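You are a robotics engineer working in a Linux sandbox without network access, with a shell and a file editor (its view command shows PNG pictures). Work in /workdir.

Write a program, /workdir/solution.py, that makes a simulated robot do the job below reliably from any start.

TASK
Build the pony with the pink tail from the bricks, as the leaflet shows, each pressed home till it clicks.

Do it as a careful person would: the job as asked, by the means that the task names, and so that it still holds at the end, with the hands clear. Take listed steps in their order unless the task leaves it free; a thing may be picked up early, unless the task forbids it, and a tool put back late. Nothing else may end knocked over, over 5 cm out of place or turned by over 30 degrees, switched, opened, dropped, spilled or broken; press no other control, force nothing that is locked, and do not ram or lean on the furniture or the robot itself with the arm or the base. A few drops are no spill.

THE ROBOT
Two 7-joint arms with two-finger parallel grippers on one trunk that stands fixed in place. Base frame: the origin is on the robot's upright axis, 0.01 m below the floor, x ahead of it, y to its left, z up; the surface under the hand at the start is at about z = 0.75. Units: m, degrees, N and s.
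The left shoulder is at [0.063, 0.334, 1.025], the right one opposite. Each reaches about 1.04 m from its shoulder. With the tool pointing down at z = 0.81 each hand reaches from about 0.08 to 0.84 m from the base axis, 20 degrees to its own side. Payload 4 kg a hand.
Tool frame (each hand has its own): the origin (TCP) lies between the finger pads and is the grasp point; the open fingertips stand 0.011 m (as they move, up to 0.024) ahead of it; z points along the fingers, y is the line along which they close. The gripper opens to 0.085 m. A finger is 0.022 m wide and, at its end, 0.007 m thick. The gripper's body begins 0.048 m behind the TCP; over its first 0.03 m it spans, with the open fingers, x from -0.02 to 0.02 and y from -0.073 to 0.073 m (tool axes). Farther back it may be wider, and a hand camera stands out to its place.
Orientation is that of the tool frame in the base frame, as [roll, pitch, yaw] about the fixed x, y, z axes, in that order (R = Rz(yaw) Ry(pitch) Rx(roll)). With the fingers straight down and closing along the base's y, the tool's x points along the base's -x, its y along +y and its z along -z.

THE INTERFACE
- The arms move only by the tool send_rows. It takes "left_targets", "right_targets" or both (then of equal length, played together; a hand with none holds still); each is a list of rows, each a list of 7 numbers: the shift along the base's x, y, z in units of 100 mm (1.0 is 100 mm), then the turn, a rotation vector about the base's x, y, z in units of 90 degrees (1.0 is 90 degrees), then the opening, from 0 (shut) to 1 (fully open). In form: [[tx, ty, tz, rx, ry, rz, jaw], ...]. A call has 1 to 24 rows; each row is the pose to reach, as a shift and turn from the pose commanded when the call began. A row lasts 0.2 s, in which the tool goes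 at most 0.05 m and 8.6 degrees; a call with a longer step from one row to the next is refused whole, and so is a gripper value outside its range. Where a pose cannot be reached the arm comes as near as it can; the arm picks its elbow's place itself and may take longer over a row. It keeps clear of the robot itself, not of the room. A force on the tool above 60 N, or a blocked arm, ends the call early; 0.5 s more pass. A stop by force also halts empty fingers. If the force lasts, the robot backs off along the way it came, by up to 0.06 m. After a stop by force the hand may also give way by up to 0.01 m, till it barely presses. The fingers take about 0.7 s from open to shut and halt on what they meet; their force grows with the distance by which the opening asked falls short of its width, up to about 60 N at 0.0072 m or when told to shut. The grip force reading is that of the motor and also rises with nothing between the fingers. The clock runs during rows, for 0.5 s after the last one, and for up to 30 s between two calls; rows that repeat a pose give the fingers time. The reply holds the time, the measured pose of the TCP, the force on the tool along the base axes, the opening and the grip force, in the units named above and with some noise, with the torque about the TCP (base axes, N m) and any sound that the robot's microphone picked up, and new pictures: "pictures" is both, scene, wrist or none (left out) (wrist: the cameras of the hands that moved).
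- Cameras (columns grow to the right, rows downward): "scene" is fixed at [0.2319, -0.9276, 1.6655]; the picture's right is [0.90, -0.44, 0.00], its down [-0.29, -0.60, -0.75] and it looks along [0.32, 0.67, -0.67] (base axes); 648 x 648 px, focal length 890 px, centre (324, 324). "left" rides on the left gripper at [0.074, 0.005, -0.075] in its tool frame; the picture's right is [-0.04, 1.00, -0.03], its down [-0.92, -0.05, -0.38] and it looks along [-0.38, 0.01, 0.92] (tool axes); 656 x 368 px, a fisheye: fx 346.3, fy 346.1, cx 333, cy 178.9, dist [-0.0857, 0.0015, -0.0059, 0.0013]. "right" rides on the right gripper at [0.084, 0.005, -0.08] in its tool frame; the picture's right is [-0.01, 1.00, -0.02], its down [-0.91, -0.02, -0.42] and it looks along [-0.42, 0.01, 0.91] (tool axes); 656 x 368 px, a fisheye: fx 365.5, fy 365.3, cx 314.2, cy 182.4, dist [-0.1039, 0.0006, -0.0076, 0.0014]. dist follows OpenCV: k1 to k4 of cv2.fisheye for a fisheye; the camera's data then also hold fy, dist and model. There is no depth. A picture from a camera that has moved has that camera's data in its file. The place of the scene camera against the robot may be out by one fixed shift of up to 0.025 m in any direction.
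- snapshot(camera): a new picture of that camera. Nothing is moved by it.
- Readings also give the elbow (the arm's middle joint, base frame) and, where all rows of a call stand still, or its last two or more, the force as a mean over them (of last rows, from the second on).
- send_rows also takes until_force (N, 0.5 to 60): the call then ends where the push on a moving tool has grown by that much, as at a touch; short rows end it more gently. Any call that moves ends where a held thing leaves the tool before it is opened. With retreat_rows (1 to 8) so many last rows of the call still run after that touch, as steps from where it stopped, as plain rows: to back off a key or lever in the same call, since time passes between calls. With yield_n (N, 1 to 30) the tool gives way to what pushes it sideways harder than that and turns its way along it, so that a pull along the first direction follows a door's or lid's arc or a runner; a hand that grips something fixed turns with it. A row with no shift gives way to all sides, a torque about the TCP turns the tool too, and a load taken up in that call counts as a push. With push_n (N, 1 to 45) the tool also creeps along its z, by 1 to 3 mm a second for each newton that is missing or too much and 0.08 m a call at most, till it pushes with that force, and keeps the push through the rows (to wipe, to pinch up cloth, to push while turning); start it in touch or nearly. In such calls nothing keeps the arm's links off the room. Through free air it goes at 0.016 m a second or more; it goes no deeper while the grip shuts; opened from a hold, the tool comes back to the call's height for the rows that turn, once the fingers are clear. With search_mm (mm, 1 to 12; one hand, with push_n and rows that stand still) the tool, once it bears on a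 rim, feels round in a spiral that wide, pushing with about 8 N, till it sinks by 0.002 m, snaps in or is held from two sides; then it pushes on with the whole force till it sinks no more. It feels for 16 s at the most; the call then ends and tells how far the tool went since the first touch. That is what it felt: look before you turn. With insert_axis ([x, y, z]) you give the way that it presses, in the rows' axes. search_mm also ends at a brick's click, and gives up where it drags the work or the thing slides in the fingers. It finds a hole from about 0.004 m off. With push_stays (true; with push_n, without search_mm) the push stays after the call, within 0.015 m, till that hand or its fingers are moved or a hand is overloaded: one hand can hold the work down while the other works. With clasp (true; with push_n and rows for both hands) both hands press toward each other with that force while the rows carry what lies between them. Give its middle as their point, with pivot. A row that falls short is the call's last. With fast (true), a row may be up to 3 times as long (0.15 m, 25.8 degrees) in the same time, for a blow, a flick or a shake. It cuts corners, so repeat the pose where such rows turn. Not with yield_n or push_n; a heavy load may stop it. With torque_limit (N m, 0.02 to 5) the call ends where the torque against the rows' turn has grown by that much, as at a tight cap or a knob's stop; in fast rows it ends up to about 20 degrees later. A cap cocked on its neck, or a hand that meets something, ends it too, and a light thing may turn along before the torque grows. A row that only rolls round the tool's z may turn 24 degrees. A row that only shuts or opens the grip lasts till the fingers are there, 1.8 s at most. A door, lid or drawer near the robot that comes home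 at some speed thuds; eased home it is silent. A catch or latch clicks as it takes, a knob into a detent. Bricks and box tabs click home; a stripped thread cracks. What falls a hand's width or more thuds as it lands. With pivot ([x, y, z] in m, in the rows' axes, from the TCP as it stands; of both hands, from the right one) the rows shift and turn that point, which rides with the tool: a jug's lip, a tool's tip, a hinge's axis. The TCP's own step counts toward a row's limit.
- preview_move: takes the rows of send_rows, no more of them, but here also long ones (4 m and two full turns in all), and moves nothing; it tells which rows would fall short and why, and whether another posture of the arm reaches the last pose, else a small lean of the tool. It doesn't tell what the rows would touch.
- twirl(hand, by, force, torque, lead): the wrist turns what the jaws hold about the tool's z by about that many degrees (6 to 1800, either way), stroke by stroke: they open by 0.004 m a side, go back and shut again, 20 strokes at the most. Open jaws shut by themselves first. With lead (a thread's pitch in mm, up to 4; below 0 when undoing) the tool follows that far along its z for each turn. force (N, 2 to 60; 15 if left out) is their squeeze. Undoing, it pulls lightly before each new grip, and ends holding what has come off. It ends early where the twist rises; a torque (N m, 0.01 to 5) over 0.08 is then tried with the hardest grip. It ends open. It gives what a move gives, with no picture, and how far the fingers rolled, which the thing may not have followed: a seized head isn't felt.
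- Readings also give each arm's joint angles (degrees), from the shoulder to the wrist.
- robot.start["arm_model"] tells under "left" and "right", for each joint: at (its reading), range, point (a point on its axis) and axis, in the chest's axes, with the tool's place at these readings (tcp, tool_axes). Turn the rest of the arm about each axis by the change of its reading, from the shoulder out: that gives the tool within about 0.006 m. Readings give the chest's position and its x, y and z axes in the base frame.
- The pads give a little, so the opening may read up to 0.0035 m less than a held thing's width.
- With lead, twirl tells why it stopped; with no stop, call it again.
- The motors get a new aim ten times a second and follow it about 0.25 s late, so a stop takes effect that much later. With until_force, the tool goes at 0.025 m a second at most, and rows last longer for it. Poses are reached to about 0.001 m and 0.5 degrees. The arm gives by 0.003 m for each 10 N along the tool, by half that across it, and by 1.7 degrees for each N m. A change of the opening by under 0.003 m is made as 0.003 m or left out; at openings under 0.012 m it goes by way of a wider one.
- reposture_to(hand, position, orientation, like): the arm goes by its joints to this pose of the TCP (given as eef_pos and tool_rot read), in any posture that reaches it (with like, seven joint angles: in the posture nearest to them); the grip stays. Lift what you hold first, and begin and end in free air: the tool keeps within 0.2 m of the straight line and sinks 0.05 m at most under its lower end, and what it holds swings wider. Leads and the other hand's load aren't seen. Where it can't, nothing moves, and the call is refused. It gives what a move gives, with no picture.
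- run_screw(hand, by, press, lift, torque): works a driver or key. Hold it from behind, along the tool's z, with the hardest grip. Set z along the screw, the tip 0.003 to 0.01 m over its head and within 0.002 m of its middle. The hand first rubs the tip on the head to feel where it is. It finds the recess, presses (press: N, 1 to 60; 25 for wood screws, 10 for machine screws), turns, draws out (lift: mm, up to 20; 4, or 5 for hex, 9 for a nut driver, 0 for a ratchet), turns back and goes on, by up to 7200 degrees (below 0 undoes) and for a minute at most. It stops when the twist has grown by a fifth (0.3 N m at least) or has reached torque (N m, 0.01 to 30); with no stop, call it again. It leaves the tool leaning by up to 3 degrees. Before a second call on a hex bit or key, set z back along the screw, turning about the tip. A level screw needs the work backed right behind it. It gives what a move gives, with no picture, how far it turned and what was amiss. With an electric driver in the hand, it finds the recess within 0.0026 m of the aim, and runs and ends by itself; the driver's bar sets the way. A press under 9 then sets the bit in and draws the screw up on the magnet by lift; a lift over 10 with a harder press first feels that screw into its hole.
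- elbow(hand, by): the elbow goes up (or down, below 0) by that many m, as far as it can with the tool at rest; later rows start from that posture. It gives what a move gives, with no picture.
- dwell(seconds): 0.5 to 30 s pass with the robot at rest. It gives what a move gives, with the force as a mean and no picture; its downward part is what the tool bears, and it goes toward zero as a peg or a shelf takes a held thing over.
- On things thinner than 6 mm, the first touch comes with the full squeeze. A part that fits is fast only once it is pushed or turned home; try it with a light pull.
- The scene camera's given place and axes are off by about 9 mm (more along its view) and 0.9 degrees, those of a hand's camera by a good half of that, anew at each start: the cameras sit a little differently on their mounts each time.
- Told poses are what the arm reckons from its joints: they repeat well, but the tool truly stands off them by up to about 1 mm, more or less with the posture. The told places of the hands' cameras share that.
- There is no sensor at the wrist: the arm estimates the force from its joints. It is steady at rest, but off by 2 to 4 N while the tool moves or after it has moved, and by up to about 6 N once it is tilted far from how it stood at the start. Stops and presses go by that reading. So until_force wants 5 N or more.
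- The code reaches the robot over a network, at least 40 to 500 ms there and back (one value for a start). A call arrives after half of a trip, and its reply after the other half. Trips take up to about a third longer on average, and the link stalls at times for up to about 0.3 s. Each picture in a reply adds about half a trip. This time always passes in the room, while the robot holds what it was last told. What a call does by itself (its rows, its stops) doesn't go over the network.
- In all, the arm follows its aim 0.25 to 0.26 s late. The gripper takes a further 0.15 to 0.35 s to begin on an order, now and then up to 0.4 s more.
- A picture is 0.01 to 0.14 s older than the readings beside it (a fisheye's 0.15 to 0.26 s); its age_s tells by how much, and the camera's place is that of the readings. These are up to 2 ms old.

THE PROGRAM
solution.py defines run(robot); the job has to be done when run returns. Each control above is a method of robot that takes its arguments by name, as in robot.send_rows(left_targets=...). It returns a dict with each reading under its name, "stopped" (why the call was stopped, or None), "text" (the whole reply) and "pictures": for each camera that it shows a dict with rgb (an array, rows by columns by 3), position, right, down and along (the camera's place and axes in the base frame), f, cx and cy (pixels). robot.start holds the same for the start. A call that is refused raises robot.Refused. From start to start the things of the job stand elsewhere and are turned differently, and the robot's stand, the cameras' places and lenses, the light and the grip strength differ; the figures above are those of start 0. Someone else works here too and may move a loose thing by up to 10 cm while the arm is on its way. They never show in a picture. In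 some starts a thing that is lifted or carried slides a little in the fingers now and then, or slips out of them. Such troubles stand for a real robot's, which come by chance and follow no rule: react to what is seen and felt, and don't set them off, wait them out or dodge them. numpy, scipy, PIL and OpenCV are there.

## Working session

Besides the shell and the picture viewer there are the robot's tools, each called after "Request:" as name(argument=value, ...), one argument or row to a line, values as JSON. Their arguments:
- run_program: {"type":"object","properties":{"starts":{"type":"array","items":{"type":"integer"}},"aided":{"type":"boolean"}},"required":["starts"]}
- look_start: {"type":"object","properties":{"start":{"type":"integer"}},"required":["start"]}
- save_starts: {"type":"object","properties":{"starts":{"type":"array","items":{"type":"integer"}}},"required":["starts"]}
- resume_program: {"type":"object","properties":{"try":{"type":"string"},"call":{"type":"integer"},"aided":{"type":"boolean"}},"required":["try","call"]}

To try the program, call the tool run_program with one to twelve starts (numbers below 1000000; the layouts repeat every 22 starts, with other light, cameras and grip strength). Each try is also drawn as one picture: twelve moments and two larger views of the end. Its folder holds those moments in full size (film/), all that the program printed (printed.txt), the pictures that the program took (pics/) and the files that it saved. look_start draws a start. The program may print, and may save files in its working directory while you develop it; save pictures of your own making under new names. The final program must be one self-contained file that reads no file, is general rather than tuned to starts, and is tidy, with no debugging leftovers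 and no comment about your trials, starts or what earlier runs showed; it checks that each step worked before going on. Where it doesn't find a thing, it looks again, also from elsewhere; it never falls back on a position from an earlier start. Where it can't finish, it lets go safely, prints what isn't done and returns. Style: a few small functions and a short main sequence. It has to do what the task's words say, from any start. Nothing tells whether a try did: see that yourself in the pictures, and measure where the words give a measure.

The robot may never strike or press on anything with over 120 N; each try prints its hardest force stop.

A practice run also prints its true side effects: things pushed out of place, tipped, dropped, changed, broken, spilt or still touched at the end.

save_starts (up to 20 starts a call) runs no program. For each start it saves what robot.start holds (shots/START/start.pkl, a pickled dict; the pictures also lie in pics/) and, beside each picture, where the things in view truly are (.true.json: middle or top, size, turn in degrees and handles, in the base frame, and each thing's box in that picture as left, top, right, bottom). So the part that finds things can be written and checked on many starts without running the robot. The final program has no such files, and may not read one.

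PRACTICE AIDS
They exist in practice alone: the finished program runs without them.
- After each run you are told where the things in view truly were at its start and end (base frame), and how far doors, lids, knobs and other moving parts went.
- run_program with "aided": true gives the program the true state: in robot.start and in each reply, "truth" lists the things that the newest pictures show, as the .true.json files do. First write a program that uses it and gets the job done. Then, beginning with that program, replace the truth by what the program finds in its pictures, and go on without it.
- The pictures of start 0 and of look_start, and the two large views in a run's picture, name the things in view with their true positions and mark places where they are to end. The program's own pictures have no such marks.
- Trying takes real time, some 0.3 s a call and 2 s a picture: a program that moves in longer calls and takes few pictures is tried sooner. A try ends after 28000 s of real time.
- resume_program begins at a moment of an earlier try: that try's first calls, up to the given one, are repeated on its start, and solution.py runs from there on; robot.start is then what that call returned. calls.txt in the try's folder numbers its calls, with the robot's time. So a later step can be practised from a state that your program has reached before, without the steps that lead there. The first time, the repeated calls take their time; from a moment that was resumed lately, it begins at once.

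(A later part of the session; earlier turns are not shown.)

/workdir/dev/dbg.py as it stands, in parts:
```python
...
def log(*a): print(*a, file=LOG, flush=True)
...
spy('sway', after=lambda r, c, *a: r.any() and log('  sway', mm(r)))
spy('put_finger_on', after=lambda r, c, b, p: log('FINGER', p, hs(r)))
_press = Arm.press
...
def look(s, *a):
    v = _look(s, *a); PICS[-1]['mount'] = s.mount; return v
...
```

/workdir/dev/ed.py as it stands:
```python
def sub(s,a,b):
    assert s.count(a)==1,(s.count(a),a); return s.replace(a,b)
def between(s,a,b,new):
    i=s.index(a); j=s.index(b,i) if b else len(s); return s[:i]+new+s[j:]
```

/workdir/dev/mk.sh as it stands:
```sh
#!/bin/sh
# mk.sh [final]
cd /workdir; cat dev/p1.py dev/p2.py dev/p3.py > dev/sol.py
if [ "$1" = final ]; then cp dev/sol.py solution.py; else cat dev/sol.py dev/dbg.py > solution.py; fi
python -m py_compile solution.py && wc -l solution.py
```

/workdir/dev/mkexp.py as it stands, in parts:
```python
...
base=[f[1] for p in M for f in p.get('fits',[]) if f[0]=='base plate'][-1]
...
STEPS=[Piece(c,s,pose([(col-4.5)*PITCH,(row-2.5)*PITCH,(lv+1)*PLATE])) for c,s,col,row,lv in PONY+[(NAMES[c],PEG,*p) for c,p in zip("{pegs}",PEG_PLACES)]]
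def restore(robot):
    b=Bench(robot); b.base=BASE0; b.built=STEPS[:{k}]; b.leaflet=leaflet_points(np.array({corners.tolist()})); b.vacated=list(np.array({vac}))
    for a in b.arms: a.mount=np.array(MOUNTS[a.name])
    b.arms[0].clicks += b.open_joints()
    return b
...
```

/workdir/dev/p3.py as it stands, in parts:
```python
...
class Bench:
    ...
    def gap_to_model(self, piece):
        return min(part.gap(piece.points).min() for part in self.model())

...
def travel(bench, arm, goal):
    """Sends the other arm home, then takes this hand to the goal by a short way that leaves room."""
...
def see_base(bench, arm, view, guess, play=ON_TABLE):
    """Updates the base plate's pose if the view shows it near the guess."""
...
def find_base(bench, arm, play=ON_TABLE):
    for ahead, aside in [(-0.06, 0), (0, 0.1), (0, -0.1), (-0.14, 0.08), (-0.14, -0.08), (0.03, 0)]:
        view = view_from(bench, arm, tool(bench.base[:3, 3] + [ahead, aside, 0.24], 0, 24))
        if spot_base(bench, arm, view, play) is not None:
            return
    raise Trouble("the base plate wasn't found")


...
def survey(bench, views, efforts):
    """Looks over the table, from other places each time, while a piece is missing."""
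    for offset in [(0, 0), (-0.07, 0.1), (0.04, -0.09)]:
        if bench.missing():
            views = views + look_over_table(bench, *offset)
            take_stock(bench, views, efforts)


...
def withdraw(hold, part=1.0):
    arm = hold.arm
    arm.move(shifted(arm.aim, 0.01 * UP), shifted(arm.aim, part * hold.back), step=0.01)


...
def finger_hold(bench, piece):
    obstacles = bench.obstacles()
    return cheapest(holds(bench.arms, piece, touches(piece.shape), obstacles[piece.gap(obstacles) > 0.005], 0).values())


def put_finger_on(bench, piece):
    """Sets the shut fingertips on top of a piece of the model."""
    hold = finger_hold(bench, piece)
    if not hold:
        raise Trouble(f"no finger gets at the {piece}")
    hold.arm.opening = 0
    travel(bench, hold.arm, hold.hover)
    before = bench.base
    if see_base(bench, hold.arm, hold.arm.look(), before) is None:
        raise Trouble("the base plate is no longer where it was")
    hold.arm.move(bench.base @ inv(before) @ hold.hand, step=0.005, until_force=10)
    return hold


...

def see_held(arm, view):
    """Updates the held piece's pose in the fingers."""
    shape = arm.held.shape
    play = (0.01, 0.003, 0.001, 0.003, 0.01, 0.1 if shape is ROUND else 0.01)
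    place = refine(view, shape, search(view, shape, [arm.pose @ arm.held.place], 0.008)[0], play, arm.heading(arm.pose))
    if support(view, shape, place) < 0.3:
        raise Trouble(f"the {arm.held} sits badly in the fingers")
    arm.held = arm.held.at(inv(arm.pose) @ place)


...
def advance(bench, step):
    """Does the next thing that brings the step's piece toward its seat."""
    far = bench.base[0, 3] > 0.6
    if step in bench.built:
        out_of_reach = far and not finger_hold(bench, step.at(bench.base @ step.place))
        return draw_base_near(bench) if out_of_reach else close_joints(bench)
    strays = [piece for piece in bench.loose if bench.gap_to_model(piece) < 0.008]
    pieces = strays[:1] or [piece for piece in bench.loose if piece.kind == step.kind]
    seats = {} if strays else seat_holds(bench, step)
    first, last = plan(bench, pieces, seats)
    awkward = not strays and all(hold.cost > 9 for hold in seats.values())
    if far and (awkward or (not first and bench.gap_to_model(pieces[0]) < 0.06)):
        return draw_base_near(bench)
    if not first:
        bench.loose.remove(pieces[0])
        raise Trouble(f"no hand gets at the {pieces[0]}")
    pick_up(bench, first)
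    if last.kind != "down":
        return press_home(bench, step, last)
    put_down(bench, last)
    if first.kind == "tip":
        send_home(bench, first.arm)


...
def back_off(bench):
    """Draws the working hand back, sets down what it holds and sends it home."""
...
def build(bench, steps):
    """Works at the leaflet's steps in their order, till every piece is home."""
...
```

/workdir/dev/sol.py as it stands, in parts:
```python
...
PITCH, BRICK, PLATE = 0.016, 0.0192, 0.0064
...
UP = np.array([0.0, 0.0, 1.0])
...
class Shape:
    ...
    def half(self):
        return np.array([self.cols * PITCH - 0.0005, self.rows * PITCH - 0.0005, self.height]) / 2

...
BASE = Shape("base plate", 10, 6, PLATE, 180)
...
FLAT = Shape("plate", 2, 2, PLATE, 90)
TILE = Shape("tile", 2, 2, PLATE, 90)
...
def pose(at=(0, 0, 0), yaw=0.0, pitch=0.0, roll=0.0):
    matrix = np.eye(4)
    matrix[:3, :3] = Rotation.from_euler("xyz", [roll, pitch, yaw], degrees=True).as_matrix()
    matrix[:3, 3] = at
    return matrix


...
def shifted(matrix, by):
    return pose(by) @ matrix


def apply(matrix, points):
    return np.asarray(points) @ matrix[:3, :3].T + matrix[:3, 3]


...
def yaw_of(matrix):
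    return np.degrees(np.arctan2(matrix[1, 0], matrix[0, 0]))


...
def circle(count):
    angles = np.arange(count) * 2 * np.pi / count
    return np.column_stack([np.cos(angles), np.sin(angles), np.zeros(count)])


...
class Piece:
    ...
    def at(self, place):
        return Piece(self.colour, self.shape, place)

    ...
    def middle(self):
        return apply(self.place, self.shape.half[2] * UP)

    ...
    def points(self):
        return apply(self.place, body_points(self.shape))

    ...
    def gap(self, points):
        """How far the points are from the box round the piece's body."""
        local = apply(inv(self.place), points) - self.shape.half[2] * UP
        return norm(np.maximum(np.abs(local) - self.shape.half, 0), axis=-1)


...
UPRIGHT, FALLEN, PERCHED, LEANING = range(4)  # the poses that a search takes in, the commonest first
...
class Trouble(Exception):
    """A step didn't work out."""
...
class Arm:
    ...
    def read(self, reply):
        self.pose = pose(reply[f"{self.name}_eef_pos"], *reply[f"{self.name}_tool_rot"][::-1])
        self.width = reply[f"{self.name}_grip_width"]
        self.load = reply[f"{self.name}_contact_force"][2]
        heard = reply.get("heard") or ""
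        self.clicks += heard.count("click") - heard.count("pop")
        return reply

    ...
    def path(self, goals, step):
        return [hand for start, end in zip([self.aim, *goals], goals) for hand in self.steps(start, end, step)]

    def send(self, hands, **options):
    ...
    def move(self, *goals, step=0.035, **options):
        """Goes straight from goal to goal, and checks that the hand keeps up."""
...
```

View /workdir/runs/036_start134/film.png

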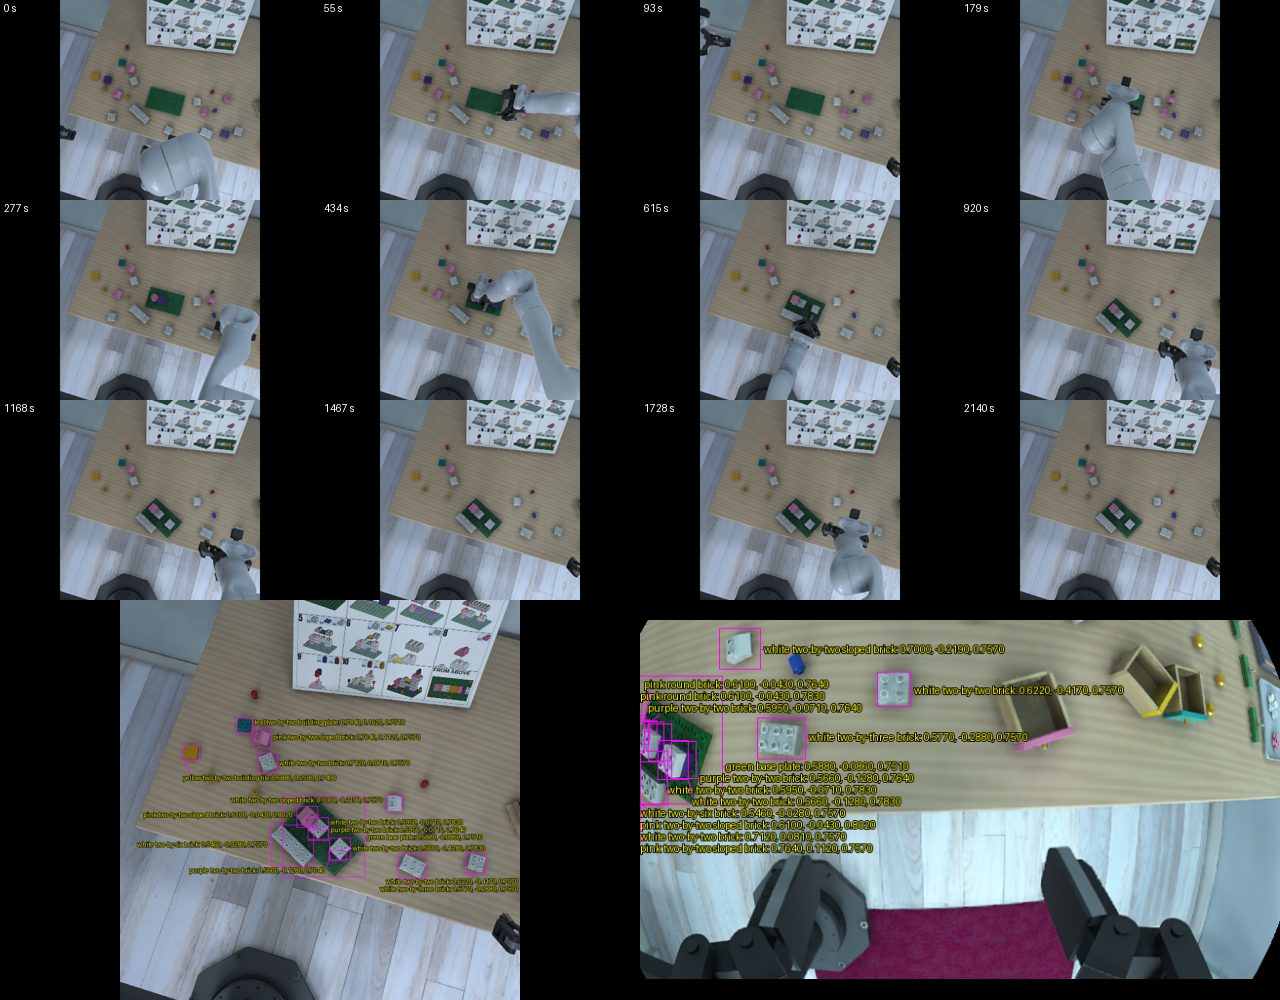

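```bash
cd /workdir/dev && cat > e7.py <<'EOF'
from ed import *
s=open('p3.py').read()
s=between(s,'def put_finger_on(','def see_held(','''def put_finger_on(bench, piece, on_base=True):
    """Sets the shut fingertips on top of a piece."""
    hold = finger_hold(bench, piece)
    if not hold:
        raise Trouble(f"no finger gets at the {piece.colour} piece")
    hold.arm.opening = 0
    travel(bench, hold.arm, hold.hover)
    before = bench.base
    if on_base and see_base(bench, hold.arm, hold.arm.look(), before) is None:
        raise Trouble("the base plate is no longer where it was")
    hold.arm.move(bench.base @ inv(before) @ hold.hand, step=0.005, until_force=10)
    return hold


def drag(hold, pull):
    hold.arm.send(hold.arm.path([shifted(hold.arm.aim, part * pull - 0.006 * UP) for part in (0, 1)], 0.003))
    withdraw(hold)


def draw_base_near(bench):
    """Draws the base plate toward the robot by its near studs, so that the head's far side turns to the right arm."""
    along = np.clip(round((yaw_of(bench.base) + 115) / 6), -4, 4) * PITCH
    hold = put_finger_on(bench, Piece("green", FLAT, bench.base @ pose([along, -2 * PITCH, 0])))
    pull = -0.03 * bench.base[:3, 1]
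    drag(hold, pull)
    bench.base = shifted(bench.base, pull / 2)
    find_base(bench, hold.arm)


def draw_clear(bench, piece):
    """Slides a piece that no grip fits toward more room, and toward the middle of the work."""
    bench.loose.remove(piece)
    obstacles = bench.obstacles()

    def gain(pull):
        gaps = [piece.at(shifted(piece.place, part * pull)).gap(obstacles).min(initial=0.04) for part in (0.5, 1)]
        return sum(gaps) - 0.3 * norm((piece.middle + pull)[:2] - [0.6, 0])

    pull = max((pull for pull in circle(24) * 0.035 if piece.middle[0] + pull[0] > 0.5 or pull[0] > 0), key=gain)
    top = pose([*piece.middle[:2], piece.points[:, 2].max() - PLATE], np.degrees(np.arctan2(pull[1], pull[0])))
    drag(put_finger_on(bench, Piece(piece.colour, TILE, top), on_base=False), pull)


''')
s=sub(s,'''    if far and (awkward or (not first and bench.gap_to_model(pieces[0]) < 0.06)):
        return draw_base_near(bench)
    if not first:
        bench.loose.remove(pieces[0])
        raise Trouble(f"no hand gets at the {pieces[0]}")
''','''    behind = bench.gap_to_model(pieces[0]) < 0.06 and apply(inv(bench.base), pieces[0].middle)[1] > -BASE.half[1]
    if far and (awkward or (behind and not first)):
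        return draw_base_near(bench)
    if not first:
        return draw_clear(bench, pieces[0])
''')
open('p3.py','w').write(s)
s=open('dbg.py').read()
s=sub(s,"lambda r, c, b, p: log('FINGER'","lambda r, c, b, p, **k: log('FINGER'")
open('dbg.py','w').write(s)
EOF
python e7.py; cd ..; sh dev/mk.sh; grep -B3 -m1 "^FIND effort 1 4 views 29" runs/036_start134/log.txt | cut -c1-100; cat > /tmp/x3.py <<'EOF'
def run(robot):
    b = restore(robot)
    back_off(b); find_base(b, b.arms[0]); survey(b, [], [UPRIGHT])
    build(b, STEPS[:9])
    back_off(b)
EOF
python dev/mkexp.py 036_start134 268 7 /tmp/x3.py
```

```text
1560 solution.py
   #269 t555.2 send r {'pictures': 'wrist'} p[652.4, -140.4, 955.1] F[2.1, 1.6, 0.8] w0.0852 j[12, 3
   #270 t556.9 send r {} p[562.0, -140.7, 955.0] F[1.5, 1.3, -0.5] w0.0852 j[16, 23, -15, 101, 29, 3
   #271 t557.9 send r {'pictures': 'wrist'} p[562.3, -140.7, 954.8] F[1.6, 1.3, -0.6] w0.0852 j[16, 
FIND effort 1 4 views 29 s 1 of 1 ['white 2x6 brick [597.0, -45.0, 745.0] [-0. -0.  1.] [0.74, 0.69,
```

Request:
resume_program(
  try="036_start134",
  call=268,
)

```text
start 134: the program ran to its end; ended at 936 s after 147 calls; force stops 0; side effects: none; picture: runs/037_start134/film.png
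truly, at the start (base frame, m): green base plate middle [0.663, -0.081, 0.751], turned -89.0 degrees; purple two-by-two brick middle [0.595, -0.367, 0.757], turned 86.0 degrees; purple two-by-two brick middle [0.684, 0.196, 0.757], turned 94.0 degrees; pink round brick middle [0.749, -0.342, 0.757], turned 82.0 degrees; white two-by-two brick middle [0.529, 0.124, 0.757], turned -79.0 degrees; white two-by-two brick middle [0.542, -0.129, 0.757], turned -101.0 degrees; pink round brick middle [0.665, -0.26, 0.757], turned 84.0 degrees; white two-by-six brick middle [0.575, 0.012, 0.757], turned 65.0 degrees; pink two-by-two sloped brick middle [0.632, 0.131, 0.757], turned -91.0 degrees; white two-by-two sloped brick middle [0.7, -0.219, 0.757], turned -77.0 degrees; teal two-by-two building plate middle [0.784, 0.162, 0.751], turned 101.0 degrees; white two-by-two brick middle [0.712, 0.081, 0.757], turned 38.0 degrees; yellow two-by-two building tile middle [0.688, 0.259, 0.749], turned -78.0 degrees; white two-by-two brick middle [0.622, -0.417, 0.757], turned 88.0 degrees; white two-by-three brick middle [0.577, -0.288, 0.757], turned -101.0 degrees; pink two-by-two sloped brick middle [0.764, 0.112, 0.757], turned -86.0 degrees
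truly, at the end (base frame, m): green base plate middle [0.664, -0.08, 0.751], turned -90.0 degrees; purple two-by-two brick middle [0.664, -0.128, 0.764], turned -180.0 degrees; purple two-by-two brick middle [0.664, -0.064, 0.764], turned 0.0 degrees; pink round brick middle [0.663, -0.032, 0.783], turned 0.0 degrees; white two-by-two brick middle [0.664, -0.064, 0.783], turned 0.0 degrees; white two-by-two brick middle [0.664, -0.128, 0.783], turned -90.0 degrees; pink round brick middle [0.663, -0.032, 0.764], turned 90.0 degrees; white two-by-six brick middle [0.664, -0.096, 0.802], turned 90.0 degrees; pink two-by-two sloped brick middle [0.663, -0.032, 0.802], turned 90.0 degrees; white two-by-two sloped brick middle [0.663, -0.064, 0.821], turned 90.0 degrees; teal two-by-two building plate middle [0.784, 0.162, 0.751], turned 101.0 degrees; white two-by-two brick middle [0.712, 0.081, 0.757], turned 38.0 degrees; yellow two-by-two building tile middle [0.688, 0.259, 0.749], turned -78.0 degrees; white two-by-two brick middle [0.622, -0.417, 0.757], turned 88.0 degrees; white two-by-three brick middle [0.577, -0.288, 0.757], turned -101.0 degrees; pink two-by-two sloped brick middle [0.764, 0.112, 0.757], turned -86.0 degrees
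```

```bash
cd /workdir && grep -E "^(PLAN|NOPLAN|TROUBLE|FIND|FINGER|CRASH)" -A1 runs/037_start134/log.txt | cut -c1-220; grep -B8 -A6 "didn't get" runs/036_start136/log.txt | cut -c1-330
```

```text
FIND effort 0 12 views 47 s 11 of 13 
   #32 t640.1 send r {} p[500.0, -449.9, 1000.3] F[3.4, 0.4, 0.4] w0.0852 j[-51, 13, -36, 108, 2, 40, 16] ez1.44  
--
FIND effort 0 24 views 38 s 0 of 2 
   #60 t713.3 send r {} p[499.3, -450.1, 1000.4] F[2.3, -0.1, -1.4] w0.0852 j[-53, 13, -39, 108, 4, 40, 14] ez1.44  
--
FIND effort 0 36 views 56 s 1 of 2 
NOPLAN
   #88 t790.7 send r {} p[499.6, -450.5, 1000.6] F[2.1, 0.1, 0.3] w0.0852 j[-46, 12, -30, 109, -1, 40, 18] ez1.44  
--
FINGER white tile left touch az-15 tilt18 reach0.572 cost0.5 at[597.0, -45.0, 762.0] up1.00
   #92 t804.0 send l {} p[567.3, -36.7, 791.9] F[4.9, -1.6, 6.7] w0.0 j[35, 48, -8, 86, 26, 31, -45] ez1.30  
--
FIND effort 1 4 views 68 s 2 of 2 ['white 2x6 brick [565.0, -37.0, 745.0] [-0. -0.  1.] [0.76, 0.72, 0.7]', 'blue 1x1 round brick [663.0, -304.0, 745.0] [-1. -0.  0.] [0.66, 0.64, 0.64]']
PLAN 7 white 2x6 brick | right  az89 tilt18 reach0.540 cost1.0 at[565.0, -37.0, 745.0] up1.00 -> right  az90 tilt18 reach0.623 cost1.2 at[663.0, -96.0, 790.0] up1.00 final 0 s
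   #107 t862.5 send r {} p[564.1, -61.3, 848.6] F[2.2, 0.5, 1.7] w0.0451 j[-9, 55, -53, 84, 33, 51, 43] ez1.27  
--
PLAN 8 white slope | right  az-77 tilt18 reach0.652 cost1.7 at[701.0, -219.0, 745.0] up1.00 -> right  az90 tilt18 reach0.634 cost1.4 at[663.0, -65.0, 809.0] up1.00 final 0 s
   #125 t895.4 send r {} p[692.3, -186.7, 856.0] F[1.3, 0.4, 1.9] w0.046 j[22, 54, 4, 59, 16, 66, -89] ez1.27  
  press
   #442 t1008.6 send r {} p[667.7, 26.7, 777.6] F[-1.2, -0.3, 5.5] w0.0155 j[66, 71, 67, 77, 108, -47, -167] ez1.15 HEARD click 
   #443 t1009.7 send r {} p[667.6, 26.7, 777.6] F[-0.3, -0.2, 1.0] w0.0155 j[66, 71, 67, 77, 109, -47, -167] ez1.15  
  pressed
   #444 t1011.5 send r {} p[667.6, 26.7, 777.6] F[-0.5, -0.4, -0.2] w0.0241 j[66, 71, 67, 77, 109, -47, -167] ez1.15  
   #445 t1014.1 send r {} p[638.9, 23.7, 846.5] F[-0.8, 0.1, -0.9] w0.0241 j[70, 64, 71, 82, 114, -51, -168] ez1.20  
PLAN 19 yellow 1x1 round brick | right tip az-108 tilt-30 reach0.531 cost6.8 at[644.0, -198.0, 738.0] up-0.00 -> right down az60 tilt60 reach0.422 cost3.7 at[604.0, 4.0, 740.0] up1.00 REGRASP 1 s
   #446 t1017.0 send r {} p[638.9, 3.4, 907.2] F[0.0, 0.0, -1.4] w0.0299 j[69, 76, 101, 73, 99, -83, -175] ez1.12  
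TROUBLE the right hand didn't get to its goal
   #447 t1018.9 send r {} p[631.2, 5.9, 945.3] F[-0.9, -0.4, -0.9] w0.0299 j[68, 76, 109, 72, 96, -90, -175] ez1.12  
TROUBLE the right hand didn't get to its goal
   #448 t1023.0 send r {} p[500.2, -450.7, 1000.8] F[0.2, 0.0, -1.0] w0.0299 j[37, 52, 111, 111, 110, -90, -98] ez1.28  
   #449 t1033.2 repo r {} p[500.5, -449.9, 999.9] F[-0.4, -0.2, -1.9] w0.0299 j[-37, 11, -19, 109, -5, 40, 22] ez1.44  
   #450 t1037.2 send l {} p[654.2, 39.0, 977.9] F[0.1, 3.0, -2.9] w0.041 j[25, 38, -13, 71, 26, 54, -46] ez1.36  
   #451 t1039.3 send l {} p[653.9, 39.1, 978.3] F[-0.1, 2.8, -2.5] w0.0853 j[25, 38, -13, 71, 26, 54, -46] ez1.36  
   #452 t1040.6 send l {'pictures': 'wrist'} p[653.9, 39.1, 978.3] F[-0.1, 2.9, -2.5] w0.0853 j[25, 38, -13, 71, 26, 54, -46] ez1.36  
  base [713.5, 39.2, 738.0] -84.56 change [0.0, -0.5, 0.0] sup 0.54 seen 0.50
```

```bash
cd /workdir/dev && cat > e8.py <<'EOF'
from ed import *
s=open('p3.py').read()
s=sub(s,'''    pull = max((pull for pull in circle(24) * 0.035 if piece.middle[0] + pull[0] > 0.5 or pull[0] > 0), key=gain)
''','''    ends = np.clip(piece.middle + circle(24) * 0.035, [0.5, -0.33, 0], [0.8, 0.33, 1])
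    pull = max(np.clip(ends - piece.middle, -0.035, 0.035), key=gain)
''')
open('p3.py','w').write(s)
EOF
python e8.py; cd ..; sh dev/mk.sh; awk 'length>120' dev/sol.py
```

```text
1561 solution.py
```

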